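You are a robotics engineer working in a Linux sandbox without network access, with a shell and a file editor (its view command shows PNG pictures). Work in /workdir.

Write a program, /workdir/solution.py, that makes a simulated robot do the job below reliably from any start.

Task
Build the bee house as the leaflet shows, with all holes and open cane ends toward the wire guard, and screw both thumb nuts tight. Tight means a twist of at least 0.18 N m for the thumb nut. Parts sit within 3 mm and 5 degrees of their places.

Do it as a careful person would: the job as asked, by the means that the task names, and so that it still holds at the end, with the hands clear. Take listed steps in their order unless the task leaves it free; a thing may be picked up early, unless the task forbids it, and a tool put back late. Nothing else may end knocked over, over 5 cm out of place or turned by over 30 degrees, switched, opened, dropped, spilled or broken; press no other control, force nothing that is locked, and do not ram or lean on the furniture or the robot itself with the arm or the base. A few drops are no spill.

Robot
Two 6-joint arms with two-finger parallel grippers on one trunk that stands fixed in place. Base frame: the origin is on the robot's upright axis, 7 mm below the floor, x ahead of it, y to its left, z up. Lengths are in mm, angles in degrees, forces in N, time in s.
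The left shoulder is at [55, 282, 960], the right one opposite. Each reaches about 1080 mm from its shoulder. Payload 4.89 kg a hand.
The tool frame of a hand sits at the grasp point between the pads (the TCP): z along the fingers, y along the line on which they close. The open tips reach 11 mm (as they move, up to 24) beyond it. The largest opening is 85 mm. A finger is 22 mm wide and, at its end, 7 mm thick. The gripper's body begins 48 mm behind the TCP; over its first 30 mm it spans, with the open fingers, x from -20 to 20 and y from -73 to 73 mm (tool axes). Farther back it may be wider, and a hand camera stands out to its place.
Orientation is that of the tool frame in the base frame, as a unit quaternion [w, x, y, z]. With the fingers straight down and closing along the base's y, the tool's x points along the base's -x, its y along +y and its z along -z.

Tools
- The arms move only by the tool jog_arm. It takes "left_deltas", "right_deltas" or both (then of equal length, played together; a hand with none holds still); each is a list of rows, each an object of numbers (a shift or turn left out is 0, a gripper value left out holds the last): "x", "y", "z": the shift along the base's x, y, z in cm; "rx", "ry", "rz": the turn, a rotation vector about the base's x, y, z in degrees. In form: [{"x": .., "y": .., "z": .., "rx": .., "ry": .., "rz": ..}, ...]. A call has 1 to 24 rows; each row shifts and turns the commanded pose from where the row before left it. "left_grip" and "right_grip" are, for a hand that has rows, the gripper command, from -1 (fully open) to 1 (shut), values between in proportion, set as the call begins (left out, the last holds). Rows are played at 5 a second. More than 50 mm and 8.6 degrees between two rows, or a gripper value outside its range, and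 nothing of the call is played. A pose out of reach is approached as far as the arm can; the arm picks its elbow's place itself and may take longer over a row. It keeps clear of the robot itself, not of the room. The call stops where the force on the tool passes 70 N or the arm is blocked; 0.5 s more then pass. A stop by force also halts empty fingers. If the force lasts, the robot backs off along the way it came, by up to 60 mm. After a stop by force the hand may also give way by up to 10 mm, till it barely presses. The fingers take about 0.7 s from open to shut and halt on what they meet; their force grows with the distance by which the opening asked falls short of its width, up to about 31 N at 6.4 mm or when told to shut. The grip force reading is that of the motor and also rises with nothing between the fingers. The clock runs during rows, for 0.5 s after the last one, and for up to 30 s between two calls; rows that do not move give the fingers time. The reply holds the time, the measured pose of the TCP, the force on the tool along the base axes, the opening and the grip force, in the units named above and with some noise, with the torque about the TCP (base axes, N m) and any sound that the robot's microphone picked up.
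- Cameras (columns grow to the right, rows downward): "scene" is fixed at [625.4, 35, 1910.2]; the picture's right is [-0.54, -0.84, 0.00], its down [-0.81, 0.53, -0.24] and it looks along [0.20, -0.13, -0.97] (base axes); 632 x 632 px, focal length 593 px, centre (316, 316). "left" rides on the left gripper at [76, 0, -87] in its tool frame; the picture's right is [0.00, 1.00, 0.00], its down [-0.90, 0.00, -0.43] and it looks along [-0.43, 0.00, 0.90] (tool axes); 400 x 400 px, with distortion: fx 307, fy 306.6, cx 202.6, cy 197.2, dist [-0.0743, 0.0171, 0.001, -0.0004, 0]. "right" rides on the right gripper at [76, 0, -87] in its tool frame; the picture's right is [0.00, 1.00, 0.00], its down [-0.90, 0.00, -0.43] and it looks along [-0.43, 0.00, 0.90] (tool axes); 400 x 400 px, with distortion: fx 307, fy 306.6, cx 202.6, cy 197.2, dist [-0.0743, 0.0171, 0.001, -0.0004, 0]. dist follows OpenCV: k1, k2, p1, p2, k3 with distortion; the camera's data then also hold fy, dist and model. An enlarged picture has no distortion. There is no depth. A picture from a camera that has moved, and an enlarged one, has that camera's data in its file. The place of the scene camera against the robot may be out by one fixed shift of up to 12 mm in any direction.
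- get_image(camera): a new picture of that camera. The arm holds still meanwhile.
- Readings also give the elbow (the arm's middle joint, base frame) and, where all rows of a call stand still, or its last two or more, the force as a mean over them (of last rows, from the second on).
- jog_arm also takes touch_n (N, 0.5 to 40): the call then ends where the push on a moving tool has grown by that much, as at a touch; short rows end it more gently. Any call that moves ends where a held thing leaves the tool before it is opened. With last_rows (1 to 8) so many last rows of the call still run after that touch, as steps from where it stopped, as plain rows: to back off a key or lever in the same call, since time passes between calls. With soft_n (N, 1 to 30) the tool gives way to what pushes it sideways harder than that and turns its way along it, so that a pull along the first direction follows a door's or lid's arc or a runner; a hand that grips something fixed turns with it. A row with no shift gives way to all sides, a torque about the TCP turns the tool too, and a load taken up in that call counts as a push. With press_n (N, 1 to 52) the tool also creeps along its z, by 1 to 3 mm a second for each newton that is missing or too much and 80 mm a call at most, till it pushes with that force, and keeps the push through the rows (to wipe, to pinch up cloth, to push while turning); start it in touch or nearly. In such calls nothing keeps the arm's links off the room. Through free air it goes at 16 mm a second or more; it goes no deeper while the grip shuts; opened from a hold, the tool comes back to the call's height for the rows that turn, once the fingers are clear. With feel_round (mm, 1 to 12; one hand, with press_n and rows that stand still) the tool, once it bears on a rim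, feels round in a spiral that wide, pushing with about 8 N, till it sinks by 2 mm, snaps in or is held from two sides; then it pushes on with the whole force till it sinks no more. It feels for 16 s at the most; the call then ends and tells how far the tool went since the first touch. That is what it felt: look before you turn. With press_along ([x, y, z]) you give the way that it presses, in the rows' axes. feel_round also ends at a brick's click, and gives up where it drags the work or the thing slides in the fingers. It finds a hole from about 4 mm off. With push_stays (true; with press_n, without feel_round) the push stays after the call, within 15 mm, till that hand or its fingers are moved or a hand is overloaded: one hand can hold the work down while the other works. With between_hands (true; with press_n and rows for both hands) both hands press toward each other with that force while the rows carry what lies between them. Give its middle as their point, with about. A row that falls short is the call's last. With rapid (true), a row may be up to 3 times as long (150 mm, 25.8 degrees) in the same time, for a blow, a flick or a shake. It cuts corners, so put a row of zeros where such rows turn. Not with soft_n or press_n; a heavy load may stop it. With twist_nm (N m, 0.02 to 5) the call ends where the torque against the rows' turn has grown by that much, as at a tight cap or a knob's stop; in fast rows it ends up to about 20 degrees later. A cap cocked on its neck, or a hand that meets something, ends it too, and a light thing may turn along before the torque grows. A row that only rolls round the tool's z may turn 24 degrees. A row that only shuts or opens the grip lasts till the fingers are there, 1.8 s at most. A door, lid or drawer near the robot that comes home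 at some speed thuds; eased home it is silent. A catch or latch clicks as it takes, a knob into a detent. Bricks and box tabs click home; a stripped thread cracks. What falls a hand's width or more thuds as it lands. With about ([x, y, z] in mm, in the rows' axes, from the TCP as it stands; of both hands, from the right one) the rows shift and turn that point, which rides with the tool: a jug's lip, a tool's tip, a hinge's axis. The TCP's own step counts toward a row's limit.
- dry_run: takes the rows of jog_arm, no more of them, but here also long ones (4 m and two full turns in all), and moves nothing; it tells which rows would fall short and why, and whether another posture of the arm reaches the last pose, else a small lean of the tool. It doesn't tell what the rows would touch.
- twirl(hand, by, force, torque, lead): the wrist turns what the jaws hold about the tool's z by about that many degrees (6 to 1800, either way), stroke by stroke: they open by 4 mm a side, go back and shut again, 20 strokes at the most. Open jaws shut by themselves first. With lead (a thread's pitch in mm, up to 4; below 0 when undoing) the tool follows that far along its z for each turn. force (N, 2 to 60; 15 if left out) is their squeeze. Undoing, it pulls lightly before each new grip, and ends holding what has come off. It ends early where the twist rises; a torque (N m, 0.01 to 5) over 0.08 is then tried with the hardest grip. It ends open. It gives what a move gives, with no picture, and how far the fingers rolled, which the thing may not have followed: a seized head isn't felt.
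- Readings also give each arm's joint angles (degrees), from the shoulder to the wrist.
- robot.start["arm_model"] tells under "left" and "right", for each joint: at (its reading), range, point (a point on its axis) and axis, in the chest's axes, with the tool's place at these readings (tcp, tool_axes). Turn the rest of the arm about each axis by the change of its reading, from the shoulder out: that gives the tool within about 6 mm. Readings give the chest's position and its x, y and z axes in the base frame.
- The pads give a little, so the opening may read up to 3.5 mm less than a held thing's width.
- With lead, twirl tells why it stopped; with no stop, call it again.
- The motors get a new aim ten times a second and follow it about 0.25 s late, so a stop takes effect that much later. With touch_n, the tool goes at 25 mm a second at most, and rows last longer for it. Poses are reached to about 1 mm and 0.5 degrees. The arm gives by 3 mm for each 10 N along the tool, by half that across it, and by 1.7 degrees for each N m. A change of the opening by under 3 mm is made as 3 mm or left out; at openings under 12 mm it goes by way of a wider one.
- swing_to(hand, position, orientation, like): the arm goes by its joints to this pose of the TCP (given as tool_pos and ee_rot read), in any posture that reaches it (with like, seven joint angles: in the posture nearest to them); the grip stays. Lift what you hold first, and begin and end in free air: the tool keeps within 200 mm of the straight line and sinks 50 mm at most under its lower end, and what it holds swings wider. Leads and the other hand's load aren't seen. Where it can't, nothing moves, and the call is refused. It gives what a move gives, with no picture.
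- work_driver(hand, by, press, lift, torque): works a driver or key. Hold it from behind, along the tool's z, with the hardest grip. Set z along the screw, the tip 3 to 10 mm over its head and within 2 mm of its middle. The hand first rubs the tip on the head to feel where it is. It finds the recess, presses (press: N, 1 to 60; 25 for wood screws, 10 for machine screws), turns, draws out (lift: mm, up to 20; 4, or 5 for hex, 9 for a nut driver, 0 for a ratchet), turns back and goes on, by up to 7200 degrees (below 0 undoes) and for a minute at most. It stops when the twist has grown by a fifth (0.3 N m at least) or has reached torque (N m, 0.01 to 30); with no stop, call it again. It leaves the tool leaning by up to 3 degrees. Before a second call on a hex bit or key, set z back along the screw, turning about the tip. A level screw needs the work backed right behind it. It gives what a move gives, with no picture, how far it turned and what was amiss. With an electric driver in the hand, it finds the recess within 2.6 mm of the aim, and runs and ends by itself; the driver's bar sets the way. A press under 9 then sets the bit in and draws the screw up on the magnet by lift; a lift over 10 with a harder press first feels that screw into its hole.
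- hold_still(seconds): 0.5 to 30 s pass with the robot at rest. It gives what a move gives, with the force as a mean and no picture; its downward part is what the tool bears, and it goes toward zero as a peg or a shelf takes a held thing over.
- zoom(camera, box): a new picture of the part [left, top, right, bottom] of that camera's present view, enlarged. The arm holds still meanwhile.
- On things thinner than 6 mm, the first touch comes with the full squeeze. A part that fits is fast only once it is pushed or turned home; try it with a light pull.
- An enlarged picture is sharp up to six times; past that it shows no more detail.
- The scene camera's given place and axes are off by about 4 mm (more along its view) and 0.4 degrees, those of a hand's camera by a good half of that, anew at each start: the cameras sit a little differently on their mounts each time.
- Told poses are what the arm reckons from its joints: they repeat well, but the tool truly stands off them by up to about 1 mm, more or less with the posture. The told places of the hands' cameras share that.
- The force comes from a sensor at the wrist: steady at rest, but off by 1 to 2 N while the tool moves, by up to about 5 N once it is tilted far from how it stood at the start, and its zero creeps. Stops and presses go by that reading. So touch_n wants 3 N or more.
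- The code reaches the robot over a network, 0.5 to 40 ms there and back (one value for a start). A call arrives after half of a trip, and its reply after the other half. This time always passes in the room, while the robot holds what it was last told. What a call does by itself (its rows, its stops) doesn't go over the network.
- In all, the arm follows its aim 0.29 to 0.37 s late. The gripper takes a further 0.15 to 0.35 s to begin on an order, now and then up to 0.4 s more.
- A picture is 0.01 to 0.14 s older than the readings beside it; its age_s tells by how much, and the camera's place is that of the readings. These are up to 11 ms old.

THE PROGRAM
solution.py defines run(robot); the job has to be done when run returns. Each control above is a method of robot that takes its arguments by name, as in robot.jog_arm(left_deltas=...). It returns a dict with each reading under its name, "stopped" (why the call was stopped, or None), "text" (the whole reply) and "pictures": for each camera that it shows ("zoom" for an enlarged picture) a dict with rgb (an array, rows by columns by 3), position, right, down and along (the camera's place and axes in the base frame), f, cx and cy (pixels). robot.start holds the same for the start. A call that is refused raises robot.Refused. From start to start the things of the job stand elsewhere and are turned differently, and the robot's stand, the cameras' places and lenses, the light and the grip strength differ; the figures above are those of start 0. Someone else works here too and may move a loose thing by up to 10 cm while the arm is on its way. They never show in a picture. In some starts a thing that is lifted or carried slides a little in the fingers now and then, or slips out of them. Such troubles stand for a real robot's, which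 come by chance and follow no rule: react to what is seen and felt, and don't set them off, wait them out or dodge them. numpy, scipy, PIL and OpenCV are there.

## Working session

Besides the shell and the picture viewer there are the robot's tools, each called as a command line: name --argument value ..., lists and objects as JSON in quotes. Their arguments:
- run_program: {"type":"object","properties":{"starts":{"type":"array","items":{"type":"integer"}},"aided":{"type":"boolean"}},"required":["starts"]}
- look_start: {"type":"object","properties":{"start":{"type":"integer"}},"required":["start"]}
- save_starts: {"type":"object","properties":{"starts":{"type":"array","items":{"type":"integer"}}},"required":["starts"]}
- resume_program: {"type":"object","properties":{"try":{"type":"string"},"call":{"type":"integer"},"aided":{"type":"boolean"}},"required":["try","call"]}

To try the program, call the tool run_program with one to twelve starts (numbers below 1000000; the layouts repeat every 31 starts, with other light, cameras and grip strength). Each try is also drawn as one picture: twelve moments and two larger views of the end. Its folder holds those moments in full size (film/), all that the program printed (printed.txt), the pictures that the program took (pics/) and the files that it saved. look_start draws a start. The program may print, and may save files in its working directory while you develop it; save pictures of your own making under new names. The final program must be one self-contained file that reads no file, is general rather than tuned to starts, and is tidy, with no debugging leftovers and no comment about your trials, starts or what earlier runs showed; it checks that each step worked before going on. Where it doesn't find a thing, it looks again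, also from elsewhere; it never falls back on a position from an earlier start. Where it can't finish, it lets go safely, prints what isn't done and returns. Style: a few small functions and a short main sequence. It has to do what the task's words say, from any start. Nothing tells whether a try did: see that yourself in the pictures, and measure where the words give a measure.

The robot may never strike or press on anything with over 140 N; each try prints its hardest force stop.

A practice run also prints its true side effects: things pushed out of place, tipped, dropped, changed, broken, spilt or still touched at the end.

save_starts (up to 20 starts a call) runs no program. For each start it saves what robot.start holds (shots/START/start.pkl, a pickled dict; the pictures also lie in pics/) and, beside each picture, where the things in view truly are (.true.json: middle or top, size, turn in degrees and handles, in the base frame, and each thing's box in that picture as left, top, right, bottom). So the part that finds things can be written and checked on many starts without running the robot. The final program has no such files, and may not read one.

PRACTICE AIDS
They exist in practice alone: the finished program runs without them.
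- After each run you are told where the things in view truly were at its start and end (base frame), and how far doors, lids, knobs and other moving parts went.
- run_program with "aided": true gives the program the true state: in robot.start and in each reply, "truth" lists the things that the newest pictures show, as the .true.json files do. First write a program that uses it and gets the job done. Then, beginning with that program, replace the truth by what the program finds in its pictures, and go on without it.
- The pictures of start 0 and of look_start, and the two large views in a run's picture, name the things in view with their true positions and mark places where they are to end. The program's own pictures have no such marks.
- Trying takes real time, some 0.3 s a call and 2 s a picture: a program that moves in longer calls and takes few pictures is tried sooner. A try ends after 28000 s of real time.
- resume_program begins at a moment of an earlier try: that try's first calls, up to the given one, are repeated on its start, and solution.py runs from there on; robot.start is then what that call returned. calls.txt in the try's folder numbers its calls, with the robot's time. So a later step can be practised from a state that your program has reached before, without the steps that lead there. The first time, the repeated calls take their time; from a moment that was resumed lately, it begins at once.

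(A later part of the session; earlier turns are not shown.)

```bash
cd /workdir && cat src/30_vision.py
```

```text
# -------------------------------------------------------------------------------------- vision

ON_TABLE = np.array([8, 8, 0.01, 0.001, 0.001, 6])  # how far a fit is likely to shift and turn a thing
AT_ANY_HEIGHT = np.array([8, 8, 10, 0.001, 0.001, 6])
ANYHOW = np.array([8, 8, 8, 5, 5, 6])
COARSE, FINE, CLOSE = (5, 3, 2, 1.2), (3, 2.5, 1.5, 0.8, 0.6), (1.2, 0.8, 0.6, 0.5)  # how far fits look for edges
FOUND, SURE = 0.4, 0.6  # the least merit of a true match, and one that no false match reaches


def told_pose(picture):
    T = shift(*picture["position"])
    T[:3, :3] = Rotation.from_matrix(np.c_[picture["right"], picture["down"], picture["along"]]).as_matrix()
    return T


class Camera:
    """A camera, fixed or on an arm.  T is how it truly sits against its told place."""

    def __init__(self, robot, name, arm=None):
        self.robot, self.name, self.arm, self.T = robot, name, arm, np.eye(4)
        self.lens, self.cast = robot.start["pictures"][name], None
        self.fixing = inv(self.carrier()) @ told_pose(self.lens)

    def carrier(self):
        return self.arm.T if self.arm else np.eye(4)

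    def balanced(self, image):
        """The image as a multiple of the grey that the table showed in the first one."""
        if self.cast is None:
            colours = image[::4, ::4].reshape(-1, 3)
            greys = colours[(colours.min(1) > 0.72 * colours.max(1)) & (colours.max(1) < 235)]
            self.cast = np.median(greys[greys[:, 2] >= np.percentile(greys[:, 2], 65)], axis=0)
        return image / self.cast

    def picture(self, points=None, margin=0.0):
        """An enlarged picture of the points with a margin, or of the whole view."""
        size = len(self.lens["rgb"])
        low, high = np.zeros(2), np.full(2, size)
        if points is not None:
            q = placed(inv(self.carrier() @ self.fixing @ self.T), points)
            depth = np.maximum(q[:, 2:], 10)
            rays = np.clip([(q[:, :2] + s * margin) / depth for s in SIDES], -1, 1).reshape(-1, 2)
            rays *= 1 + self.lens.get("dist", [0])[0] * (rays ** 2).sum(1, keepdims=True)
            pixels = np.clip(rays * self.lens["f"] + [self.lens["cx"], self.lens["cy"]], 0, size)
            low, high = pixels.min(0), pixels.max(0)
        half = max(size / 12, *(high - low) / 2)
        middle = np.clip((low + high) / 2, half, size - half)
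        return self.robot.zoom(camera=self.name, box=np.r_[middle - half, middle + half].tolist())["pictures"]["zoom"]


class View:
    """One picture, with its camera and the things that may hide each other in it."""

    def __init__(self, picture, camera, things):
        self.camera, self.things, self.f, self.told = camera, things, picture["f"], told_pose(picture)
        self.centre = np.array([picture["cx"], picture["cy"]]) - 0.5
        self.image = cv2.GaussianBlur(picture["rgb"].astype("f4"), (0, 0), 0.8)
        self.size = np.array(self.image.shape[1::-1])
        hue, saturation, value = cv2.split(cv2.cvtColor(camera.balanced(self.image), cv2.COLOR_RGB2HSV))
        self.masks = np.array([((hue - h0) % 360 <= h1 - h0) & (saturation >= s0) & (saturation <= s1)
                               & (value >= v0) & (value <= v1) for h0, h1, s0, s1, v0, v1 in COLOURS.values()])
        self.masks[list(COLOURS).index("brass")] |= self.masks[list(COLOURS).index("paper")]  # brass may glare
        self.known = np.zeros(self.image.shape[:2], "u1")
        self.gaps = self.edge_distances()

    def ignore(self, things):
        """Let the edges of these things no longer count as a sign of anything else."""
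        for thing in things:
            for edge in placed_edges(thing.T, Sight(self, thing).edges):
                ends, scale = self.pixels(edge[:3] + np.outer(SIDES, edge[3:]))
                cv2.polylines(self.known, [ends.round().astype("i4")], False, 1, max(2, round(2.5 / scale[0])))
        self.gaps = self.edge_distances()

    def edge_distances(self):
        """For each of 12 directions, how far each pixel is from an edge that runs that way."""
        dx, dy = cv2.Sobel(self.image, -1, 1, 0), cv2.Sobel(self.image, -1, 0, 1)
        across = np.degrees(np.arctan2(2 * (dx * dy).sum(2), (dx * dx - dy * dy).sum(2))) / 2
        edge = cv2.Canny(self.image.astype("u1"), 22, 45, L2gradient=True) > 255 * self.known
        away = [~(edge & (abs((across - way) % 180 - 90) < 20)) for way in range(0, 180, 15)]
        return np.array([cv2.distanceTransform(a.astype("u1"), cv2.DIST_L2, 3) for a in away])

    @property
    def T(self):
        return self.told @ self.camera.T

    def pixels(self, points):
        """The pixels of points, and the size of a pixel at each."""
        q = placed(inv(self.T), points)
        scale = np.maximum(q[..., 2], 1) / self.f
        return q[..., :2] / scale[..., None] + self.centre, scale

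    def ways(self, edges):
        return unit(self.pixels(edges[:, :3] + 0.1 * edges[:, 3:])[0] - self.pixels(edges[:, :3])[0])

    def inside(self, pixels, border=4):
        return ((pixels >= border) & (pixels < self.size - 1 - border)).all(-1)

    def read(self, maps, layers, points, outside):
        pixels = self.pixels(points)[0]
        u, v = np.moveaxis(np.clip(pixels + 0.5, 0, self.size - 1).astype(int), -1, 0)
        return np.where(self.inside(pixels, 0), maps[layers, v, u], outside)

    def shows(self, points, thing, own_margin=None):
        shown = self.inside(self.pixels(points)[0])
        for other in self.things:
            if other is not thing:
                shown[shown] = ~hidden_by(other, points[shown], self.T[:3, 3], -1 if other.kind == "robot" else 0.3)
        if own_margin is not None:
            shown[shown] = ~hidden_by(thing, points[shown], self.T[:3, 3], own_margin)
        return shown


def hidden_by(thing, points, eye, margin):
    rays = unit(points - eye)
    hidden = norm(np.cross(rays, thing.middle - eye), axis=1) < thing.shape.radius + 3
    if hidden.any():
        back = inv(thing.T)
        hidden[hidden] = thing.shape.hides(placed(back, points[hidden]), placed(back, eye), margin)
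    return hidden


def placed_edges(T, edges):
    return np.c_[placed(T, edges[:, :3]), edges[:, 3:] @ T[:3, :3].T]


class Sight:
    """The edges of one thing in one view, and where the picture has them."""

    def __init__(self, view, thing):
        self.view, self.thing = view, thing
        edges = thing.shape.outline(placed(inv(thing.T), view.T[:3, 3]))
        self.edges = edges[view.shows(placed(thing.T, edges[:, :3]), thing)]
        self.trust = np.where(self.edges[:, 2] < thing.shape.low[2] + 0.1, 0.3, 1.0)

    def match(self, reach):
        """Look across each edge for the nearest strong change of colour, about reach mm far."""
        edges = placed_edges(self.thing.T, self.edges)
        pixels, scale = self.view.pixels(edges[:, :3])
        way = self.view.ways(edges)
        self.normal, self.width = way[:, ::-1] * [1, -1], max(1.5, reach / np.median(scale))
        steps = np.arange(-2 * self.width - 1, 2 * self.width + 1.1, 0.5)
        line = pixels[:, None] + self.normal[:, None] * steps[:, None]
        colour = np.mean([cv2.remap(self.view.image, (line + k * way[:, None]).astype("f4"), None, cv2.INTER_CUBIC,
                                    borderMode=cv2.BORDER_REPLICATE) for k in (-1.2, 0, 1.2)], axis=0)
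        slope = norm(colour[:, 2:] - colour[:, :-2], axis=2)
        before, here, after = slope[:, :-2], slope[:, 1:-1], slope[:, 2:]
        merit = ((here > before) & (here >= after) & (here > 5)) * here * np.exp(-0.5 * (steps[2:-2] / self.width) ** 2)
        best = np.arange(len(edges)), merit.argmax(1)
        fine = 0.25 * (before - after)[best] / np.minimum((before - 2 * here + after)[best], -1e-6)
        self.found = merit[best] > 0
        self.target = pixels + self.normal * (self.found * (steps[2:-2][best[1]] + fine))[:, None]

    def misses(self):
        """How many pixels each edge point is off, and how that grows as the point shifts."""
        points = placed(self.thing.T, self.edges[:, :3])
        pixels, scale = self.view.pixels(points)
        depth = -((pixels - self.view.centre) * self.normal).sum(1) / self.view.f
        growth = np.c_[self.normal, depth] / scale[:, None] @ self.view.T[:3, :3].T
        return ((pixels - self.target) * self.normal).sum(1), points, growth, scale

    def hits(self):
        """For each edge point, whether the picture has an edge there."""
        self.match(0.8)
        miss, points, _, scale = self.misses()
        known = self.view.read(self.view.known[None], 0, points, 0)
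        return self.found & (abs(miss) < np.maximum(1.0, 0.6 / scale)) & (known == 0)


def sights_of(pairs):
    return [sight for sight in (Sight(*pair) for pair in pairs) if len(sight.edges) > 5]


def merit_of(views, things):
    """From 0 to 1: how well the things' edges and colours match the views."""
    hits, tints = [hit for sight in sights_of(product(views, things)) for hit in sight.hits()], []
    for view, thing in product(views, things):
        points = placed(thing.T, thing.spots)
        shown = view.shows(points, thing, -0.5)
        tints += list(view.read(view.masks, thing.colours[shown], points[shown], 0))
    return sum(hits) / (len(hits) + 8) * (sum(tints) + 0.5) / (len(tints) + 1)


def fit(pairs, freedoms, reaches=FINE):
    """Move things and camera mounts till the edges of the (view, thing) pairs match the pictures.

    A freedom is (bodies that move as one, the frame they move in, the likely size of the move)."""
    sights = sights_of(pairs)
    stiffness = np.concatenate([spread for _, _, spread in freedoms]) ** -2.0
    total = np.zeros(len(stiffness))
    for reach, softness in product(reaches, (0.9, 0.5, 0.35)):
        H, b = np.diag(stiffness), stiffness * total
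        for sight in sights:
            if softness == 0.9:
                sight.match(reach)
            miss, points, growth, scale = sight.misses()
            J = np.hstack([((sight.thing in bodies) - (sight.view.camera in bodies))
                           * levers(sight.view.T if frame is None else frame, points, growth)
                           for bodies, frame, _ in freedoms])
            weight = sight.found * sight.trust / (1 + (miss / (softness * sight.width)) ** 2) ** 2 / (1 + (0.4 / scale) ** 2)
            H, b = H + J.T @ (J * weight[:, None]), b + J.T @ (weight * miss)
        change = -np.linalg.solve(H, b)
        total += change
        for (bodies, frame, _), step in zip(freedoms, change.reshape(-1, 6)):
            move = shift(*step[:3]) @ turn(*step[3:])
            for body in bodies:
                body.T = body.T @ move if frame is None else frame @ move @ inv(frame) @ body.T


def levers(frame, points, growth):
    return np.c_[growth @ frame[:3, :3], np.radians(np.cross(points - frame[:3, 3], growth) @ frame[:3, :3])]


def features(things, T, eye):
    """Some edge points and coloured spots that the eye would see with the first thing at T."""
    move = T @ inv(things[0].T)
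    eye = placed(inv(move), eye)
    edges = np.vstack([placed_edges(t.T, t.shape.contours(placed(inv(t.T), eye))) for t in things])
    edges = edges[::1 + len(edges) // 260]
    points = np.vstack([edges[:, :3]] + [placed(t.T, t.spots) for t in things])
    shown = ~np.any([hidden_by(t, points, eye, -0.5) for t in things], axis=0)
    lines, dots = shown[:len(edges)], shown[len(edges):]
    colours = np.concatenate([t.colours for t in things])
    return placed_edges(move, edges[lines]), placed(move, points[len(edges):][dots]), colours[dots]


def edge_score(view, edges, shifts, slack):
    """For each shift, how well the edges lie within slack of like edges in the picture."""
    there = placed_edges(shift(*shifts.mean(0)), edges)
    ways = np.round(bearing(view.ways(there).T) / 15).astype(int) % 12
    gaps = view.read(view.gaps, ways, edges[:, :3] + shifts[:, None], 999) * view.pixels(there[:, :3])[1]
    return np.maximum(0, 1 - gaps / slack).sum(1) / (len(edges) + 1)


def guesses(views, things, poses, shifts, slack):
    """Score the things at each pose and shift by colours and edges; the best shift of each pose."""
    found = []
    for T in poses:
        seen = [(view, *features(things, T, view.T[:3, 3] - shifts.mean(0))) for view in views]
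        tints = np.hstack([view.read(view.masks, colours, dots + shifts[:, None], 0.5) for view, _, dots, colours in seen])
        tint = tints.sum(1) / max(1, tints.shape[1])
        likely = np.flatnonzero(tint > max(0.5, tint.max() - 0.25))
        if len(likely):
            score = tint[likely] ** 2 * sum(edge_score(view, edges, shifts[likely], slack) for view, edges, _, _ in seen)
            found.append((score.max(), shift(*shifts[likely[score.argmax()]]) @ T))
    return found


def keep_best(things, found):
    """Leave the things at the best of some (merit, pose) and return that merit."""
    merit, T = max(found, key=lambda guess: guess[0], default=(0.0, things[0].T))
    put(things, T)
    return merit


def refined(views, things, T, spread, reaches=FINE):
    """Fit the things, beginning at the pose T.  Returns (merit, pose)."""
    put(things, T)
    fit(product(views, things), [(things, shift(*things[0].middle) @ turn(z=bearing(T[:3, 0])), spread)], reaches)
    return merit_of(views, things), things[0].T


def best_guess(views, things, found, spread=ON_TABLE, reaches=COARSE):
    """Fit the best few guesses, leave the things at the best of those and return its merit."""
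    chosen, corners = [], things[0].shape.corners
    for _, T in sorted(found, key=lambda guess: -guess[0]):
        if len(chosen) < 4 and all(abs(placed(T - other, corners)).max() > 10 for other in chosen):
            chosen.append(T)
    return keep_best(things, [refined(views, things, T, spread, reaches) for T in chosen])


def grid(xs, ys, zs=(0.0,)):
    return np.stack(np.meshgrid(xs, ys, zs), -1).reshape(-1, 3).astype(float)


def likely_places(view, thing, rest, table, stacked):
    """Where the thing's colour shows over the bare table or, if stacked, on top of other things."""
    step = 3 if thing.kind in ("nut", "cane") else 5
    places = grid(np.arange(480, 1300, step), np.arange(-830, 830, step), table + np.arange(0, 170 if stacked else 1, 2 * step))
    tops = places + UP * np.median(placed(rest, thing.spots)[:, 2])
    main = np.flatnonzero(np.bincount(thing.colours) > len(thing.colours) / 4)
    mask = cv2.dilate(view.masks[main].any(0).astype("u1"), np.ones((5, 5)))
    likely = view.read(mask[None], 0, tops, 0) > 0
    places, tops = places[likely], tops[likely]
    gaps = np.full(len(places), 99.0)
    for other in view.things:
        near = norm(places - other.middle, axis=1) < other.shape.radius + 50
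        if other.name not in ("robot", "leaflet"):
            gaps[near] = np.minimum(gaps[near], other.shape.distance(placed(inv(other.T), places[near])))
    likely = (places[:, 2] == table) | (gaps < 0.3 * thing.shape.radius) if stacked else gaps > 5
    likely[likely] = view.shows(tops[likely], thing)
    return places[likely]


def search_table(view, things, rest, table, stacked=False):
    """Search all of the table that the view shows, away from the things that are known already."""
    first = things[0]
    span = 1 if first.kind == "nut" and abs(rest[2, 2]) > 0.5 else 180 if first.kind in ("roof", "floor", "tray", "holder") else 360
    poses = [turn(z=yaw - 90) @ rest for yaw in range(0, span, 4)]
    put(things, NOWHERE)
    places = likely_places(view, first, rest, table, stacked)
    cells = np.unique(places // [200, 200, 9999], axis=0, return_inverse=True)[1].ravel()
    groups = [places[cells == cell] for cell in set(cells) if (cells == cell).sum() > 6]
    found = [guess for group in groups for guess in guesses([view], things, poses, group, 8)]
    return best_guess([view], things, found, ANYHOW if stacked else ON_TABLE)


def search_near(views, things, spread=ON_TABLE):
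    """Search level, within 35 mm of where the things are thought to be."""
    poses = [moved(things[0].T, np.r_[0, 0, 0, 0, 0, yaw]) for yaw in np.arange(-6, 7, 2)]
    offsets = np.linspace(-35, 35, 29)
    return best_guess(views, things, guesses(views, things, poses, grid(offsets, offsets), 6), spread)


def search_freely(views, things):
    """Search at any height and tilt, by ever smaller random steps."""
    thing, random = things[0], np.random.default_rng(0)
    middle, angles = shift(*thing.shape.middle), {"cane": [22, 0, 14], "nut": [25, 25, 0]}.get(thing.kind, [18, 18, 18])
    for size in (1, 1, 0.7, 0.5, 0.35, 0.25, 0.15):
        turns = np.vstack([0 * UP, random.uniform(-size, size, (30, 3)) * angles])
        poses = [thing.T @ middle @ turn(*t) @ inv(middle) for t in turns]
        found = guesses(views, things, poses, random.uniform(-size, size, (1500, 3)) * 25, 1 + 8 * size)
        keep_best(things, found)
    return best_guess(views, things, found, ANYHOW)
```

```bash
cd /workdir && cat src/40_arm.py src/50_bench.py
```

```text
# ---------------------------------------------------------------------------------------- arms

DOWN = turn(y=180)
ROW_UNITS = np.array([10, 10, 10, 1, 1, 1])
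UPPER_ARM, FOREARM, WRIST_OFFSET, WRIST_LINK, HAND_LENGTH = 425.0, 392.0, 134.0, 100.0, 242.0
LINKS = [Shape(cylinders=[((0, 0, -65), (0, 0, length), radius)])
         for length, radius in ((UPPER_ARM + 60, 75), (FOREARM + 60, 68), (WRIST_OFFSET + 55, 66), (WRIST_LINK + 55, 66), (110, 48))]


def tip_of(width):
    """How far the finger tips reach beyond the TCP at an opening."""
    return np.sqrt(57.49 ** 2 - (width / 2 - 5.7) ** 2) - 33


@lru_cache(None)
def hand_shape(width):
    h, t = width / 2, tip_of(width)
    finger = [(11, [(h, t), (h + 6.6, t), (h + 6.6, t - 37.5), (h, t - 37.5)]),
              (7.5, [(h + 5, t - 6.3), (h + 11.1, t - 6.3), (h + 13.1, t - 11.3), (h + 13.1, t - 38), (h + 5, t - 38)]),
              (14, [(h + 1, t - 38), (h + 14, t - 38), (h + 32, t - 45), (h + 38, t - 60), (h / 2, t - 60)]),
              (18, [(h / 2, t - 60), (h + 38, t - 60), (64 + h / 5, -66), (64 + h / 5, -92), (5, -92)])]
    solids = [prism([(s * y, z) for y, z in outline], 0, -x, x) for x, outline in finger for s in SIDES]
    solids += [prism([(-20, -48), (20, -48), (42, -80), (42, -100), (-42, -100), (-42, -80)], 0, -20, 20),
               prism([(63, -92), (84, -82), (100, -106), (78, -117)], 1, -15, 15),
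               prism([(30, -118), (72, -98), (76, -106), (30, -128)], 1, -6, 6), box(-56, -30, -17, 17, -122, -83)]
    return Shape(solids, [((0, 0, -135), (0, 0, -97), 38.5)])


@lru_cache(None)
def pad_shape(width):
    """The pads as the hand's own camera sees them."""
    h, t = width / 2, tip_of(width)
    outline = [(-11, t - 37.5), (11, t - 37.5), (11, t - 4), (7, t), (-7, t), (-11, t - 4)]
    return Shape([prism(outline, 1, s * h, s * (h + 1.6)) for s in SIDES],
                 marks=[box(11, 11, s * (h + 1.6), s * (h + 6.7), t - 37.5, t - 4)[[1, 2, 6, 5]] for s in SIDES])


def body(shape, T):
    """A passing stand-in for a piece of the robot or for what it carries."""
    thing = Thing("robot", "robot", shape, [])
    thing.T = T
    return thing


def pointing(start, end):
    z = unit(end - start)
    x = unit(np.cross(z, [0.31, 0.57, 0.76]))
    return np.vstack([np.c_[x, np.cross(z, x), z, start], [0, 0, 0, 1]])


def line(A, B, pace=45.0, long_way=False):
    """Eased poses from A to B.  What is level at both ends stays level."""
    q = Rotation.from_matrix((B @ inv(A))[:3, :3]).as_quat()
    yaw = wrapped(2 * bearing(q[[3, 2]]))
    tilt, way = turn_of(turn(z=-yaw) @ B @ inv(A)), B[:3, 3] - A[:3, 3]
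    yaw -= long_way * np.copysign(360, yaw)
    count = int(max(norm(way) / pace, np.hypot(yaw, norm(tilt)) / min(8.2, pace / 3)))
    parts = np.cumsum([0.3, 0.7, *[1] * count, 0.6, 0.3, 0.1]) / (count + 2)
    return [moved(moved(A, np.r_[part * way, part * tilt]), np.r_[0, 0, 0, 0, 0, part * yaw]) for part in parts]


class Arm:
    """One arm: its readings, the pose it was last sent to (aim) and the thing it holds."""

    def __init__(self, robot, name):
        self.robot, self.name, self.held, self.grasp = robot, name, None, None
        self.shoulder = np.add(robot.start["chest position"], robot.start["arm_model"][name]["point"][0])
        self.side = np.sign(self.shoulder[1])
        self.home = shift(*self.shoulder + [310, 30 * self.side, -90]) @ DOWN
        self.read(robot.start)
        self.aim = self.T
        self.camera = Camera(robot, name, self)

    def read(self, reply):
        self.T = shift(*reply[f"{self.name}_tool_pos"])
        self.T[:3, :3] = Rotation.from_quat(np.roll(reply[f"{self.name}_ee_rot"], -1)).as_matrix()
        self.force, self.torque = (np.array(reply[f"{self.name}_ft_{what}"]) for what in ("force", "torque"))
        self.width = float(np.clip(reply[f"{self.name}_grip_width"], 0, 86))
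        if self.held:
            self.held.T = self.T @ inv(self.grasp)

    @property
    def at_home(self):
        return norm(self.T[:3, 3] - self.home[:3, 3]) < 10

    def wrist_of(self, T):
        """For tool poses: the wrist's three joints from the forearm on, and the elbow's axis."""
        last = T[..., :3, 3] - HAND_LENGTH * T[..., :3, 2]
        x, y, _ = np.moveaxis(last - self.shoulder, -1, 0)
        heading = np.arctan2(y, x) + self.side * np.arcsin(WRIST_OFFSET / np.maximum(np.hypot(x, y), WRIST_OFFSET))
        axis = np.stack([-np.sin(heading), np.cos(heading), 0 * heading], -1)
        middle = last - WRIST_LINK * unit(np.cross(T[..., :3, 2], axis))
        return middle + self.side * WRIST_OFFSET * axis, middle, last, axis

    def spin_of(self, T):
        _, middle, last, _ = self.wrist_of(T)
        return bearing([((middle - last) * T[..., :3, k]).sum(-1) for k in (0, 1)])

    def elbow_of(self, wrist, axis):
        way, span = unit(wrist - self.shoulder), norm(wrist - self.shoulder, axis=-1, keepdims=True)
        foot = np.minimum(UPPER_ARM, (UPPER_ARM ** 2 - FOREARM ** 2 + span ** 2) / (2 * span))
        return self.shoulder + foot * way + np.sqrt(UPPER_ARM ** 2 - foot ** 2) * np.cross(way, axis)

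    def spare_reach(self, T):
        """How much farther the arm could stretch at tool poses; below 0 where it can't take them."""
        def pitch(link):
            return bearing([np.cross(link, axis)[..., 2], link[..., 2]])

        first, middle, last, axis = self.wrist_of(T)
        span, bend = first - self.shoulder, pitch(last - middle) - pitch(first - self.elbow_of(first, axis))
        easy = (abs(self.spin_of(T)) < 171) & (abs((axis * T[..., :3, 2]).sum(-1)) < 0.9)
        easy &= (bend < 177) & (np.cross(span, axis)[..., 2] > 150)
        return np.where(easy, UPPER_ARM + FOREARM - 7 - norm(span, axis=-1), -999.0)

    def drawn_in(self, T):
        """The pose, shifted level toward the shoulder as far as the arm's length demands."""
        span = self.wrist_of(T)[0] - self.shoulder
        excess = norm(span[:2]) - np.sqrt(max(0, (UPPER_ARM + FOREARM - 7.5) ** 2 - span[2] ** 2))
        return shift(*-max(0, excess) * unit(span[:2])) @ T

    def bodies(self, T=None, width=None):
        """The hand and the links at a tool pose."""
        T, width = self.T if T is None else T, self.width if width is None else width
        first, middle, last, axis = self.wrist_of(T)
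        elbow = self.elbow_of(first, axis)
        ends = [(self.shoulder + middle - first, elbow + middle - first), (elbow, first), (first, middle), (middle, last),
                (last, T[:3, 3])]
        return [body(hand_shape(round(width)), T)] + [body(link, pointing(*end)) for link, end in zip(LINKS, ends)]

    def jog(self, poses, width=None, **options):
        """Go through the poses, five a second.  Returns why the arm stopped short, or None."""
        if width is not None:
            options[f"{self.name}_grip"] = float(np.clip(1 - 2 * width / 85, -1, 1))
        for start in range(0, len(poses), 24):
            rows = []
            for T in poses[start:start + 24]:
                row = (step_between(self.aim, T) / ROW_UNITS).round(2)
                rows.append(dict(zip(("x", "y", "z", "rx", "ry", "rz"), row.tolist())))
                self.aim = moved(self.aim, row * ROW_UNITS)
            reply = self.robot.jog_arm(**{f"{self.name}_deltas": rows}, **options)
            self.read(reply)
            if reply["stopped"]:
                self.aim = self.T
                if "left the tool" in reply["stopped"]:
                    self.held = None
                    raise Trouble(f"something slipped out of the {self.name} hand")
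                return reply["stopped"]
        return None

    def move(self, poses, width=None):
        """Go through the poses in free air."""
        stop = self.jog(poses + poses[-1:], width)
        if stop or norm(self.T[:3, 3] - self.aim[:3, 3]) > 6:
            self.aim = self.T
            raise Trouble(f"the {self.name} arm stopped short ({stop})")

    def grip(self, width):
        self.jog([self.aim], width)

    def rise(self, height):
        """Go straight up, slowly at first."""
        first, top = (self.drawn_in(shift(z=z) @ self.aim) for z in (min(height, 25), height))
        self.move(line(self.aim, first, 8)[:-2] + line(first, top, 16)[1:])

    def let_go(self, opening, height):
        self.held = None
        self.grip(max(opening, self.width + 4))
        self.rise(height)

    def rub(self, poses):
        """Go through the poses pressing lightly down, and lift off."""
        stop = self.jog([self.aim] * 2 + poses, press_n=7, press_along=[0, 0, -1])
        self.jog(line(self.aim, shift(z=15) @ self.aim, 6))
        self.aim = self.T
        if stop:
            raise Trouble(f"the {self.name} arm stopped short ({stop})")

    def settle(self, T):
        """Come to a pose as closely as the joints' play allows, by dropping onto it anew."""
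        self.move(line(self.aim, T, 20))
        points = placed(inv(self.grasp), self.held.shape.corners * [0.8, 0.8, 0]) if self.held else np.zeros((1, 3))
        for k in range(6):
            if norm((placed(self.T, points) - placed(T, points))[:, :2], axis=1).max() < 0.6 + 0.05 * k:
                break
            self.move([shift(z=4) @ self.aim, moved(self.aim, 0.5 * step_between(self.T, T))])
        note('settled', k, step_between(self.T, T))

    def lower(self, depth, force=5.0):
        """Go down by feel.  Returns how much of the depth was left at the touch."""
        goal = self.T[2, 3] - depth
        heights = np.r_[np.arange(depth, 9, -5.0)[1:], np.arange(min(8, depth - 1), 0, -2.0), 0]
        self.jog([shift(z=height - depth) @ self.aim for height in heights], touch_n=force)
        note('lowered', depth, 'left', self.T[2, 3] - goal, self.force, self.torque)
        return self.T[2, 3] - goal


# ------------------------------------------------------------------------------------ the bench

def gap_between(a, b, far):
    """Roughly the distance between two things, up to far."""
    for one, other in ((a, b), (b, a)):
        T, low, high = inv(other.T) @ one.T, other.shape.low - far, other.shape.high + far
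        corners = placed(T, one.shape.corners)
        if (corners.min(0) > high).any() or (corners.max(0) < low).any():
            break
        points = placed(T, one.shape.wire)
        far = other.shape.distance(points[((points > low) & (points < high)).all(1)]).min(initial=far)
        if far <= 0:
            break
    return far


def clearance(bodies, obstacles, far):
    middles, radii = np.reshape([o.middle for o in obstacles], (-1, 3)), np.array([o.shape.radius for o in obstacles])
    for one in bodies:
        for near in np.flatnonzero(norm(middles - one.middle, axis=1) < radii + one.shape.radius + far):
            far = gap_between(one, obstacles[near], far) if far > 0 else far
    return far


class Bench:
    """The robot and all that is known of the things on its table."""

    def __init__(self, robot):
        self.robot, self.scene = robot, Camera(robot, "scene")
        self.arms = [Arm(robot, "left"), Arm(robot, "right")]
        self.floor, self.rack, self.stand, self.leaflet = make_floor(), make_rack(), make_stand(), make_leaflet()
        self.parts = make_parts()
        self.things = [self.leaflet, self.floor, self.rack, self.stand, *self.parts]
        self.table = 740.0  # a usual height, till it has been measured
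        self.area = self.edge = None

    def mark_area(self):
        """The table surely reaches as far as the things on it stand."""
        feet = corners_of(self.things)[:, :2]
        self.area = Shape([prism(feet[ConvexHull(feet).vertices], 2, -9, 9)])

    def of_kind(self, *kinds):
        return [thing for kind in kinds for thing in self.things if thing.kind == kind]

    def lot(self, thing):
        """The thing and all that rests in it."""
        return [thing] + [part for part in self.parts if part.holder is thing]

    @property
    def house(self):
        return self.lot(self.floor)

    def obstacles(self, *leaving_out):
        leaving_out += tuple(arm.held for arm in self.arms)
        return [thing for thing in self.things if thing not in leaving_out]

    def supports(self, thing):
        """Whether the thing would rest on something, neither floating nor sunk into the table."""
        height = corners_of([thing])[:, 2].min() - self.table
        return height > -4 and clearance([thing], self.obstacles(*self.lot(thing)), min(height, 4)) < 4

    def room(self, arm, T, width, obstacles, load=None, far=20.0):
        """How far the arm at a pose, with a load (thing, grasp), keeps off obstacles and table."""
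        bodies = arm.bodies(T, width)
        far = min(far, *(placed(b.T, b.shape.corners)[:, 2].min() - self.table for b in bodies))
        return clearance(bodies + ([body(load[0].shape, T @ inv(load[1]))] if load else []), obstacles, far)

    def route(self, arm, A, B, width, obstacles, load=None):
        """The lowest clear way up, across and down from one tool pose to another, or None."""
        def clear(poses, margin):
            return all(self.room(arm, T, width, obstacles, load, margin) >= margin for T in poses)

        margins = [self.room(arm, T, width, obstacles, load, 16) for T in (A, B)]
        margins = min(margins[0], 0.7 * margins[0]) - 0.5, max(0, 0.7 * margins[1] - 0.5)
        for lift, long_way in sorted(product(range(0, 330, 30), (False, True)), key=lambda way: way[0] + 400 * way[1]):
            above = [shift(z=max(A[2, 3], B[2, 3]) + lift - T[2, 3]) @ T for T in (A, B)]
            tops = [arm.drawn_in(T) for T in above]
            legs = [(A, above[0], False), (*tops, long_way), (above[1], B, False)]
            up, across, down = ([arm.drawn_in(T) for T in line(P, Q, 20, way)] for P, Q, way in legs)
            if ((arm.spare_reach(np.array(across)) > -5).all() and clear(tops + across, 16)
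                    and clear(up, margins[0]) and clear(down, margins[1])):
                return [arm.drawn_in(T) for P, Q, way in legs if not np.allclose(P, Q) for T in line(P, Q, 42, way)] + [B]
        return None

    def in_the_way(self, arm):
        others = [other for other in self.arms if other is not arm]
        return [thing for thing in self.things if thing is not arm.held] + [b for other in others for b in other.bodies()]

    def travel(self, arm, T, width=None):
        """Take the arm to a pose, and its fingers to an opening, around everything else."""
        load = arm.held and (arm.held, arm.grasp)
        way = self.route(arm, arm.aim, T, max(arm.width, width or 0), self.in_the_way(arm), load)
        if way is None:
            raise Trouble(f"there is no clear way for the {arm.name} arm")
        arm.move(way, width)

    def park(self, sparing=None):
        """Draw the idle arms back from the table."""
        for arm in self.arms:
            if arm is not sparing and not arm.held and not arm.at_home:
                self.travel(arm, arm.home)

    def look(self, camera, points=None, margin=15.0):
        robot = [b for arm in self.arms for b in arm.bodies()]
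        return View(camera.picture(points, margin), camera, self.things + robot)

    def view_from_hand(self, things, arms, liking, margin):
        """Look at things from the free viewpoint whose line of sight is liked best."""
        corners, choices = corners_of(things), []
        middle = (corners.min(0) + corners.max(0)) / 2
        distance = max(200, 1.7 * norm(corners - middle, axis=1).max() + 50)
        for arm, yaw, lean, farther in product(arms, range(0, 360, 15), (-25, 0, 20, 40), (0, 60, 130)):
            camera = turn(z=yaw) @ DOWN @ turn(y=-lean) @ arm.camera.fixing
            sight = camera[:3, :3] @ unit(np.array([0, -0.1, 1]))
            camera[:3, 3] = middle - (distance + farther) * sight
            T = camera @ inv(arm.camera.fixing)
            effort = norm(turn_of(T @ inv(arm.T))) / 400 + norm(middle - arm.shoulder) / 300 + farther / 200 + (lean > 20)
            if arm.spare_reach(T) > 0 and abs(arm.spin_of(T)) < 150:
                hidden = np.any([hidden_by(t, corners, camera[:3, 3], -3) for t in self.obstacles(*things)], axis=0)
                choices.append((effort + 3 * hidden.mean() - liking(sight), arm, T))
        for _, arm, T in sorted(choices, key=lambda choice: choice[0]):
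            busy = [b for other in self.arms if other.held for b in [other.held, *other.bodies()]]
            if self.room(arm, T, 85, self.obstacles() + busy, far=40) >= 40:
                self.park(arm)
                self.travel(arm, T, 85)
                return self.look(arm.camera, corners, margin)
        raise Trouble(f"no hand can get a view of the {things[0].name}")
```

```bash
cd /workdir && cat src/55_survey.py src/60_plan.py
```

```text
# -------------------------------------------------------------------------------------- survey

def overviews(bench, place=None):
    """More and more pictures of the table: round a place, of all of it, then from the hands."""
    for points in [None] if place is None else [np.array([place, [*place[:2], bench.table]]), None]:
        bench.park()
        yield bench.look(bench.scene, points, 190)
    for y in sorted(range(-600, 601, 240), key=lambda y: y if place is None else abs(y - place[1])):
        arm = min(bench.arms, key=lambda arm: abs(y - arm.shoulder[1]))
        bench.park(arm)
        bench.travel(arm, arm.drawn_in(shift(690, y, bench.table + 350) @ DOWN), 85)
        yield bench.look(arm.camera)


def either_way(views, things, search, spread):
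    """Search for the things as they stand and as their double; keep the better."""
    first, found = things[0], []
    for T in first.T @ first.doubles:
        put(things, T)
        found.append((search(), first.T))
    keep_best(things, found)
    found += [refined(views, things, T, spread) for T in (first.T @ first.doubles)[1:]]
    note('either', np.array([m for m, _ in found]))
    return keep_best(things, found)


def inspect(bench, thing, arms, spread=ON_TABLE, least=FOUND):
    """Measure a roughly known thing from near by.  Returns the views, or none if it isn't there."""
    lot, depth = bench.lot(thing), thing.T[:3, 1]
    slant, margin = 0.6 if thing.kind == "block" else 0.4, 50 if spread is ANYHOW else 35
    weight = 8 * (1 - abs(depth[2])) * (thing.kind in ("tray", "block", "cane", "panel") or thing is bench.stand)
    try:
        views = [bench.view_from_hand(lot, arms, lambda sight: -3 * sight[2] - weight * abs(abs(sight @ depth) - slant), margin)]
        if spread is ANYHOW:
            first = unit(thing.middle - views[0].T[:3, 3])
            views.append(bench.view_from_hand(lot, [views[0].camera.arm], lambda sight: -12 * abs(sight @ first - 0.75), margin))
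    except Trouble:
        return []
    for view in views:
        view.ignore([other for other in bench.obstacles(*lot) if spread is ANYHOW])
    search = partial(search_freely, views, lot) if spread is ANYHOW else partial(search_near, views, lot, spread)
    merit = either_way(views, lot, search, spread)
    note('inspect', thing.name, views[0].camera.name, round(merit, 2), step_between(shift(z=bench.table), thing.T), bench.supports(thing))
    return views if merit > least and (spread is not ANYHOW or bench.supports(thing)) else []


def sightings(bench, thing, view):
    """The poses in which the view may show the thing, the likeliest first."""
    lot, loose = bench.lot(thing), thing in bench.parts
    view.ignore(bench.obstacles(*lot))
    found = [(search_table(view, lot, rest, bench.table, stacked) - 0.05 * stacked, thing.T)
             for stacked in {False, loose} for rest in thing.rests]
    note('FIND', thing.name, view.camera.name, *[f"{m:.2f} {step_between(shift(z=bench.table), T).round().astype(int)}" for m, T in found])
    return [T for merit, T in sorted(found, key=lambda guess: -guess[0])[:3] if merit > FOUND / 2]


def find(bench, thing):
    """Find a thing that is not where it should be, however it lies."""
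    lot, last = bench.lot(thing), thing.T
    spread = ANYHOW if thing in bench.parts else ON_TABLE
    for count, view in enumerate(overviews(bench, thing.middle if thing.middle[2] > bench.table else None)):
        for T in sightings(bench, thing, view):
            put(lot, T)
            if inspect(bench, thing, bench.arms, spread, max(FOUND, SURE - 0.06 * count)):
                return
        put(lot, NOWHERE)
    put(lot, last)
    raise Trouble(f"the {thing.name} can't be found")


def locate(bench, thing):
    """Measure a thing anew, wherever it is."""
    before, least = thing.T, SURE if thing in bench.parts else FOUND
    if not (bench.supports(thing) and inspect(bench, thing, bench.arms, least=least)):
        put(bench.lot(thing), before)
        find(bench, thing)


def find_table_edge(bench, y):
    """The table's top behind its front edge, where that passes y."""
    def colours(inward):
        pixels = view.pixels(points + inward * lines[:, None, :3, 0])[0].astype("f4")
        return np.log(10 + cv2.remap(view.image, pixels, None, cv2.INTER_LINEAR, borderMode=cv2.BORDER_REPLICATE))

    strip = body(Shape([box(-110, 60, -110, 110, 0, 1)]), shift(bench.area.low[0], y, bench.table))
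    view = bench.view_from_hand([strip], bench.arms, lambda sight: -9 * norm(sight - [0.35, 0, -0.94]), 40)
    lines = np.array([strip.T @ shift(x) @ turn(z=yaw) for x in range(-140, 100) for yaw in np.arange(-15, 15, 0.5)])
    points = lines[:, None, :3, 3] + np.arange(-120, 121, 8)[:, None] * lines[:, None, :3, 1]
    inside = colours(2)
    contrast = np.minimum(*(norm(colours(far) - inside, axis=2) for far in (-2, -25))) - norm(colours(15) - inside, axis=2)
    merits = np.clip(contrast, 0, 0.6).mean(1)
    note('edge', merits.max(), step_between(np.eye(4), lines[merits.argmax()]), bench.area.low[0])
    if merits.max() < 0.12:
        raise Trouble("the table's edge can't be found")
    return body(Shape([box(0, 900, -900, 900, -40, 0)]), lines[merits.argmax()])


def fill_holders(bench):
    """Assume canes in the rack and panels in the stand, to search for each lot as a whole."""
    for cane, nest in zip(bench.of_kind("cane"), (-3, -1, 1, 3, -4, -2, 0, 2, 4)):
        cane.holder, cane.T = bench.rack, shift(RACK_PITCH * nest, 0, 6 + cane.shape.high[2])
    for panel, side in zip(bench.of_kind("panel"), SIDES):
        panel.holder, panel.T = bench.stand, shift(0, 22 * side, 6)


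def sort_canes(bench, views):
    """Find in which nest of the rack each cane lies, and which way round.  Returns those not there."""
    nests, canes = set(range(-4, 5)), bench.of_kind("cane")
    for cane in canes:
        cane.T = NOWHERE
    for cane in canes:
        poses = [bench.rack.T @ shift(RACK_PITCH * nest, 0, 6 + cane.shape.high[2]) @ turn(z=yaw) for nest in nests for yaw in (0, 180)]
        merit = best_guess(views, [cane], guesses(views, [cane], poses, grid(range(-3, 4), range(-4, 5, 2)), 1.5), ON_TABLE / 4, FINE)
        note(cane.name, round(merit, 2), step_between(np.eye(4), inv(bench.rack.T) @ cane.T))
        if merit > FOUND:
            nests.discard(round((inv(bench.rack.T) @ cane.T)[0, 3] / RACK_PITCH))
        else:
            cane.holder, cane.T = None, NOWHERE
    return [cane for cane in canes if not cane.holder]


def calibrate_on_pads(arm):
    """Find where the hand's camera sits from how it sees its own finger pads."""
    pairs, shifts = [], grid(*[range(-10, 11)] * 3)
    for width in (20, 50, 85):
        arm.grip(width)
        pads = body(pad_shape(arm.width), arm.T)
        pairs.append((View(arm.camera.picture(corners_of([pads]), 9), arm.camera, []), pads))
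    score = sum(edge_score(view, placed_edges(pads.T, Sight(view, pads).edges), shifts, 1.5) for view, pads in pairs)
    arm.camera.T = arm.camera.T @ shift(*-shifts[score.argmax()] @ pairs[0][0].T[:3, :3])
    fit(pairs, [([arm.camera], None, np.repeat([1, 0.1], 3))], (0.7, 0.5, 0.4))
    return pairs


def calibrate_hand(bench, arm):
    """Find how the hand's camera is mounted.  Returns the table's height as this hand sees it."""
    for thing in sorted(bench.of_kind("tray", "roof", "floor"), key=lambda thing: norm(thing.middle - arm.shoulder)):
        bench.view_from_hand([thing], [arm], lambda sight: 0, 60)
        pairs = calibrate_on_pads(arm)
        if views := inspect(bench, thing, [arm], AT_ANY_HEIGHT):
            views += [bench.view_from_hand([thing], [arm], lambda sight: 3 * min(0.5, side * sight[1]), 12) for side in SIDES]
            freedoms = [([arm.camera], None, np.repeat([1, 0.3], 3)), ([thing], shift(*thing.middle), AT_ANY_HEIGHT)]
            fit(pairs + [(view, thing) for view in views], freedoms, CLOSE)
            note('mount', arm.name, step_between(np.eye(4), arm.camera.T), [round(merit_of([view], [thing]), 2) for view in views], thing.T[2, 3])
            if all(Sight(view, thing).hits().mean() > 0.65 for view in views):
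                return thing.T[2, 3]
    raise Trouble(f"the {arm.name} hand's camera could not be calibrated")


def calibrate_scene(bench):
    """Find how the scene camera is mounted from the things that the hands have measured."""
    view, things, true = next(overviews(bench)), bench.of_kind("floor", "roof", "tray", "block"), bench.floor.T
    search_near([view], things, np.repeat([10, 0.5], 3))
    bench.scene.T = inv(view.told) @ true @ inv(bench.floor.T) @ view.T
    put(things, true)
    fit(product([view], things), [([bench.scene], None, np.repeat([10, 0.5], 3))], COARSE)
    search_near([view], [bench.leaflet])
    note('scene', step_between(np.eye(4), bench.scene.T), merit_of([view], things))


def spot_all(bench, things):
    """Find roughly where the things stand, from as many overviews as that takes."""
    missing = list(things)
    for view in overviews(bench):
        for thing in list(missing):
            merit = search_table(view, bench.lot(thing), thing.rests[0], bench.table)
            note('coarse', view.camera.name, thing.name, round(merit, 2))
            if merit > FOUND:
                view.ignore(bench.lot(thing))
                missing.remove(thing)
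            else:
                put(bench.lot(thing), NOWHERE)
        if not missing:
            return
    raise Trouble(f"the {missing[0].name} can't be found")


def survey(bench):
    """Draw the arms back, find everything from above and measure it from the hands."""
    for arm in bench.arms:
        over_home = shift(z=max(0, arm.T[2, 3] - arm.home[2, 3])) @ arm.home
        arm.move(line(arm.aim, over_home) + line(over_home, arm.home))
    fill_holders(bench)
    things = [*bench.of_kind("roof", "floor"), bench.rack, *bench.of_kind("tray"), bench.stand, *bench.of_kind("block", "nut")]
    spot_all(bench, [bench.leaflet, *things])
    bench.table = np.mean([calibrate_hand(bench, arm) for arm in bench.arms])
    for thing in (bench.leaflet, *things):
        put(bench.lot(thing), shift(z=bench.table - thing.T[2, 3]) @ thing.T)
    seen = {thing: inspect(bench, thing, bench.arms) for thing in sorted(things, key=lambda thing: thing.T[1, 3])}
    lost = [thing for thing in things if not seen[thing]]
    for thing in lost:
        put(bench.lot(thing), NOWHERE)
    for thing in lost:
        find(bench, thing)
    calibrate_scene(bench)
    for cane in sort_canes(bench, seen[bench.rack] or inspect(bench, bench.rack, bench.arms)):
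        find(bench, cane)
    bench.mark_area()


# ------------------------------------------------------------------------------------ planning

PICK_RISE, HOVER = 45.0, 14.0  # how far a part is lifted from its rest, and held over the house
PANEL_DROP, NUT_STROKE, RELAY_COST = 10.0, 72.0, 10.0


class Grasp:
    """A tool pose G in a part's frame, the part's width there and how awkward the hold is."""

    def __init__(self, G, width, cost=0.0):
        self.G, self.width, self.opening, self.cost = G, width, max(13, width + 4), cost


def grasp_at(tips, facing, lean, width, cost):
    """The grasp with the fingers' lowest corners beside tips, leaning about the line they close on."""
    corner = 11 * np.sin(np.radians(lean))
    G = shift(*tips) @ turn(z=facing) @ DOWN @ shift(corner, 0, -abs(corner)) @ turn(y=lean) @ shift(z=-tip_of(width))
    return Grasp(G, width, cost + (lean / 25) ** 2)


def pinches(part):
    """Where the finger tips may go: (place, bearing of the pads' faces, width, cost)."""
    top = part.shape.high[2]
    if part.kind == "tray":
        return [((s * ROD_X, y, max(10, top - 22)), 90, 22, abs(y) / 30) for s in SIDES for y in range(-36, 37, 12)]
    if part.kind == "block":
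        return [((0, y, 11), 90, 52, abs(y) / 25) for y in range(-30, 31, 10)]
    if part.kind == "cane":
        return [((0, y, -0.75 * top), 90, 2 * top, abs(y) / 25) for y in range(-27, 28, 9)]
    if part.kind == "panel":
        return [((x, 0, top - depth), 0, 9, (20 + abs(x)) / depth / 2) for x in range(-50, 51, 25) for depth in (7, 16)]
    if part.kind == "roof":
        return [((x, 0, 29.5), 0, 30, (x / 22) ** 2) for x in range(-45, 46, 15)]
    if part.kind == "nut":
        return [((0, 0, 3.5), facing, 27.7, 0) for facing in range(0, 180, 15)]
    return [((x, s * 69.2, FLOOR_TOP - 6), 0, 11.6, abs(x) / 80) for s in SIDES for x in range(-70, 71, 35)]


@lru_cache(None)
def grasps_of(part):
    grasps = [grasp_at(tips, facing + flip, lean, width, cost)
              for (tips, facing, width, cost), flip, lean in product(pinches(part), (0, 180), range(-48, 49, 12))]
    itself = body(part.shape, np.eye(4))
    return [g for g in grasps if part.kind == "floor" or gap_between(body(hand_shape(round(g.opening)), g.G), itself, 1) >= 1]


def entry_height(part):
    """How far above its seat a part is clear of what it has to go over or between."""
    if part.kind in ("tray", "roof", "nut"):
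        return ROD_TOP - part.seat[2, 3]
    return {"block": 36, "cane": 24, "panel": 112}[part.kind]


@lru_cache(None)
def seat_grasps(bench, part):
    """The grasps that leave the fingers room in the house, each with its cost there."""
    house = [body(other.shape, other.seat) for other in bench.parts[:bench.parts.index(part)]]
    rods, seat, costs = body(bench.floor.shape, np.eye(4)), shift(z=PANEL_DROP * (part.kind == "panel")) @ part.seat, {}
    for grasp in grasps_of(part):
        hand = body(hand_shape(round(grasp.opening)), seat @ grasp.G)
        to_rods = gap_between(rods, hand, 8)
        if to_rods > 3 and clearance([hand], house, 0.2) >= 0.2:
            costs[grasp] = (8 - to_rods) / 3
    return costs


def strain(arm, poses, rise):
    """The cost of taking tool poses and rising from them; infinite where the arm can't."""
    spare = np.minimum(arm.spare_reach(poses), arm.spare_reach(shift(z=rise) @ poses))
    return np.where(spare > 0, 12 / (6 + abs(spare)) + (arm.spin_of(poses) / 160) ** 2, np.inf)


def seat_strain(arm, part, grasp, floors):
    """The cost of seating a part with a grasp, for poses of the floor."""
    return strain(arm, floors @ (part.seat @ grasp.G), entry_height(part) + HOVER)


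def turning_strain(arm, nut, grasp, floors):
    """The cost of screwing a nut down with a grasp, for poses of the floor."""
    return np.max([seat_strain(arm, nut, Grasp(turn(z=s * NUT_STROKE / 2) @ grasp.G, 0), floors) for s in (-1, 0, 1)], axis=0)


def holds(bench, thing, grasps):
    """The ways to take hold of a thing where it rests, as {(arm, grasp): (cost, tool pose)}."""
    obstacles, found = bench.obstacles(thing), {}
    poses = thing.T @ np.array(thing.twins) @ np.array([grasp.G for grasp in grasps])[:, None]
    for arm in bench.arms:
        for grasp, options, costs in zip(grasps, poses, strain(arm, poses, PICK_RISE)):
            for k in np.argsort(costs)[:np.isfinite(costs).sum()]:
                if (room := bench.room(arm, options[k], grasp.opening, obstacles, far=1.2)) > 0.2:
                    found[arm, grasp] = costs[k] + grasp.cost + 3 * (1.2 - room), options[k]
                    break
    return found


def direct_way(bench, part):
    """The best way to take the part or its like straight to its seat: (like, arm, grasp, tool pose)."""
    ways, in_house = [], seat_grasps(bench, part)
    for like in bench.parts[bench.parts.index(part):]:
        if like is part or like.name == part.name and like.holder is part.holder is bench.rack:
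            ways += [(cost + in_house[grasp] + seat_strain(arm, part, grasp, bench.floor.T), like, arm, grasp, T)
                     for (arm, grasp), (cost, T) in holds(bench, like, in_house).items()]
    for cost, like, arm, grasp, T in sorted(ways, key=lambda way: way[0]):
        seated = bench.floor.T @ part.seat @ grasp.G
        ends = shift(z=PICK_RISE) @ T, shift(z=entry_height(part) + HOVER) @ seated
        if (cost < np.inf and bench.room(arm, seated, grasp.opening, bench.obstacles(like, *bench.house), far=8) >= 8
                and clearance(arm.bodies(seated)[1:], bench.house, 1) >= 1
                and bench.route(arm, *ends, grasp.width, bench.obstacles(like), (part, grasp.G))):
            note('direct', part.name, arm.name, round(cost, 1), step_between(DOWN, grasp.G))
            return like, arm, grasp, T
    return None


def free_spots(bench, thing, poses, margin):
    """Those poses at which the thing is on the table and clear of everything else."""
    obstacles = bench.obstacles(*bench.lot(thing))
    return np.array([bench.area.distance(placed(T, thing.shape.corners) * [1, 1, 0]).max() < 0.1
                     and clearance([body(thing.shape, T)], obstacles, margin) >= margin for T in poses], bool)


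def relay_way(bench, part, first):
    """Where one of the first holds can put the part down for another hold to seat it: (arm, grasp, spot)."""
    places = grid(np.arange(500, 1100, 30), np.arange(-720, 721, 30), [bench.table - part.shape.low[2]])
    spots = np.array([shift(*place) @ turn(z=47 * k + yaw) for k, place in enumerate(places) for yaw in (0, 90, 180, 270)])
    spots = spots[free_spots(bench, part, spots, 12)]
    second = {(arm, grasp): [grasp.cost + cost + seat_strain(arm, part, grasp, bench.floor.T)]
              for arm in bench.arms for grasp, cost in seat_grasps(bench, part).items()}
    legs = [[(cost, *hold) for hold, (cost, *_) in leg.items() if cost < np.inf] for leg in (first, second)]
    costs = [np.reshape([cost + strain(arm, spots @ grasp.G, PICK_RISE) for cost, arm, grasp in leg], (len(leg), len(spots))) for leg in legs]
    totals = sum(leg.min(0, initial=np.inf) for leg in costs)
    for k in np.argsort(totals)[:np.isfinite(totals).sum()]:
        chosen = [leg[leg_costs[:, k].argmin()][1:] for leg, leg_costs in zip(legs, costs)]
        if all(clearance(arm.bodies(spots[k] @ grasp.G, grasp.opening), bench.obstacles(part), 10) >= 10 for arm, grasp in chosen):
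            note('relay', part.name, [arm.name for arm, _ in chosen], round(totals[k], 1), step_between(np.eye(4), spots[k]))
            return *chosen[0], spots[k]
    return None


def building_costs(bench, floors):
    """For poses of the floor, what it costs to bring all the parts there."""
    total = 0
    for part in bench.parts:
        pickups, effort = holds(bench, part, seat_grasps(bench, part)), turning_strain if part.kind == "nut" else seat_strain
        total += np.min([cost + pickups.get((arm, grasp), [RELAY_COST + grasp.cost])[0] + effort(arm, part, grasp, floors)
                         for arm in bench.arms for grasp, cost in seat_grasps(bench, part).items()], axis=0)
    return total


def sliding_way(bench, thing, steps, costs, ways):
    """The cheapest of the steps by which one of the holds can slide the thing: (index, arm, grasp)."""
    for k in np.argsort(costs)[:np.isfinite(costs).sum()]:
        path = [moved(thing.T, part * steps[k]) for part in (1, 0.5, 0.75, 0.25)]
        if not steps[k].any():
            return k, None, None
        if free_spots(bench, thing, path, 5).all():
            ends = {hold: path[0] @ inv(thing.T) @ T for hold, (_, T) in ways.items()}
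            totals = {hold: ways[hold][0] + strain(hold[0], end, PICK_RISE) for hold, end in ends.items()}
            for arm, grasp in sorted(totals, key=totals.get):
                if totals[arm, grasp] < np.inf and bench.room(arm, ends[arm, grasp], grasp.opening, bench.obstacles(thing), far=5) >= 5:
                    return k, arm, grasp
    raise Trouble(f"there is no way to bring the {thing.name} within reach")


def floor_way(bench):
    """Where the floor is best built on: (its step, its pose with the front chosen, arm, grasp, tool pose)."""
    floor, ways = bench.floor, holds(bench, bench.floor, grasps_of(bench.floor))
    steps = np.array(list(product(range(-88, 12, 11), range(-88, 89, 22), [0], [0], [0], np.arange(-84, 85, 12).repeat(2))), float)
    poses = np.array([moved(floor.T, step) @ turn(z=180 * k) for k, step in enumerate(steps)])
    usable = free_spots(bench, floor, poses, 5) | ~steps.any(1)
    steps, poses = steps[usable], poses[usable]
    size = np.maximum(norm(steps[:, :2], axis=1) / 45, abs(steps[:, 5]) / 25)
    costs = building_costs(bench, poses) + 3 * size + 12 * (size > 0) + 40 * (size > 1)
    k, arm, grasp = sliding_way(bench, floor, steps, costs, ways)
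    note('floor', steps[k], costs[k])
    return steps[k], poses[k], arm, grasp, arm and ways[arm, grasp][1]


def hook_way(bench, roof):
    """How open fingers behind its ridge can pull the roof within reach: (its step, arm, grasp, tool pose)."""
    arm = min(bench.arms, key=lambda arm: norm(roof.middle - arm.shoulder))
    far = np.sign((roof.middle - arm.shoulder) @ roof.T[:3, 1])
    hooks = [grasp_at((0, 34 * far, 29), facing, lean, 60, 0) for facing in (90, 270) for lean in range(-42, 43, 6)]
    ways = {(arm, hook): (hook.cost + strain(arm, roof.T @ hook.G, PICK_RISE), roof.T @ hook.G) for hook in hooks
            if bench.room(arm, roof.T @ hook.G, hook.opening, bench.obstacles(), far=0.5) >= 0.5}
    pulls = np.arange(10, 200, 5.0)
    steps = np.outer(pulls, np.r_[-far * roof.T[:3, 1], 0, 0, 0])
    poses = np.array([moved(roof.T, step) for step in steps])
    costs = np.min([grasp.cost + strain(arm, poses @ grasp.G, PICK_RISE) for grasp in grasps_of(roof)], axis=0) + pulls / 50
    k, arm, hook = sliding_way(bench, roof, steps, costs, ways)
    note('hook', pulls[k], costs[k], step_between(DOWN, hook.G))
    return steps[k], arm, hook, ways[arm, hook][1]


def turning_way(bench, nut):
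    """The best hold for screwing a nut down: (arm, grasp)."""
    costs = {(arm, grasp): grasp.cost + turning_strain(arm, nut, grasp, bench.floor.T)
             for arm in bench.arms for grasp in seat_grasps(bench, nut)}
    for arm, grasp in sorted(costs, key=costs.get):
        poses = np.array([bench.floor.T @ nut.seat @ turn(z=s * NUT_STROKE) @ grasp.G for s in np.linspace(-0.5, 0.5, 7)])
        if (arm.spare_reach(poses) > 0).all() and all(bench.room(arm, T, 40, bench.obstacles(nut), far=1) >= 1 for T in poses):
            note('turning', arm.name, costs[arm, grasp], step_between(DOWN, grasp.G))
            return arm, grasp
    raise Trouble("the thumb nut is out of reach")
```

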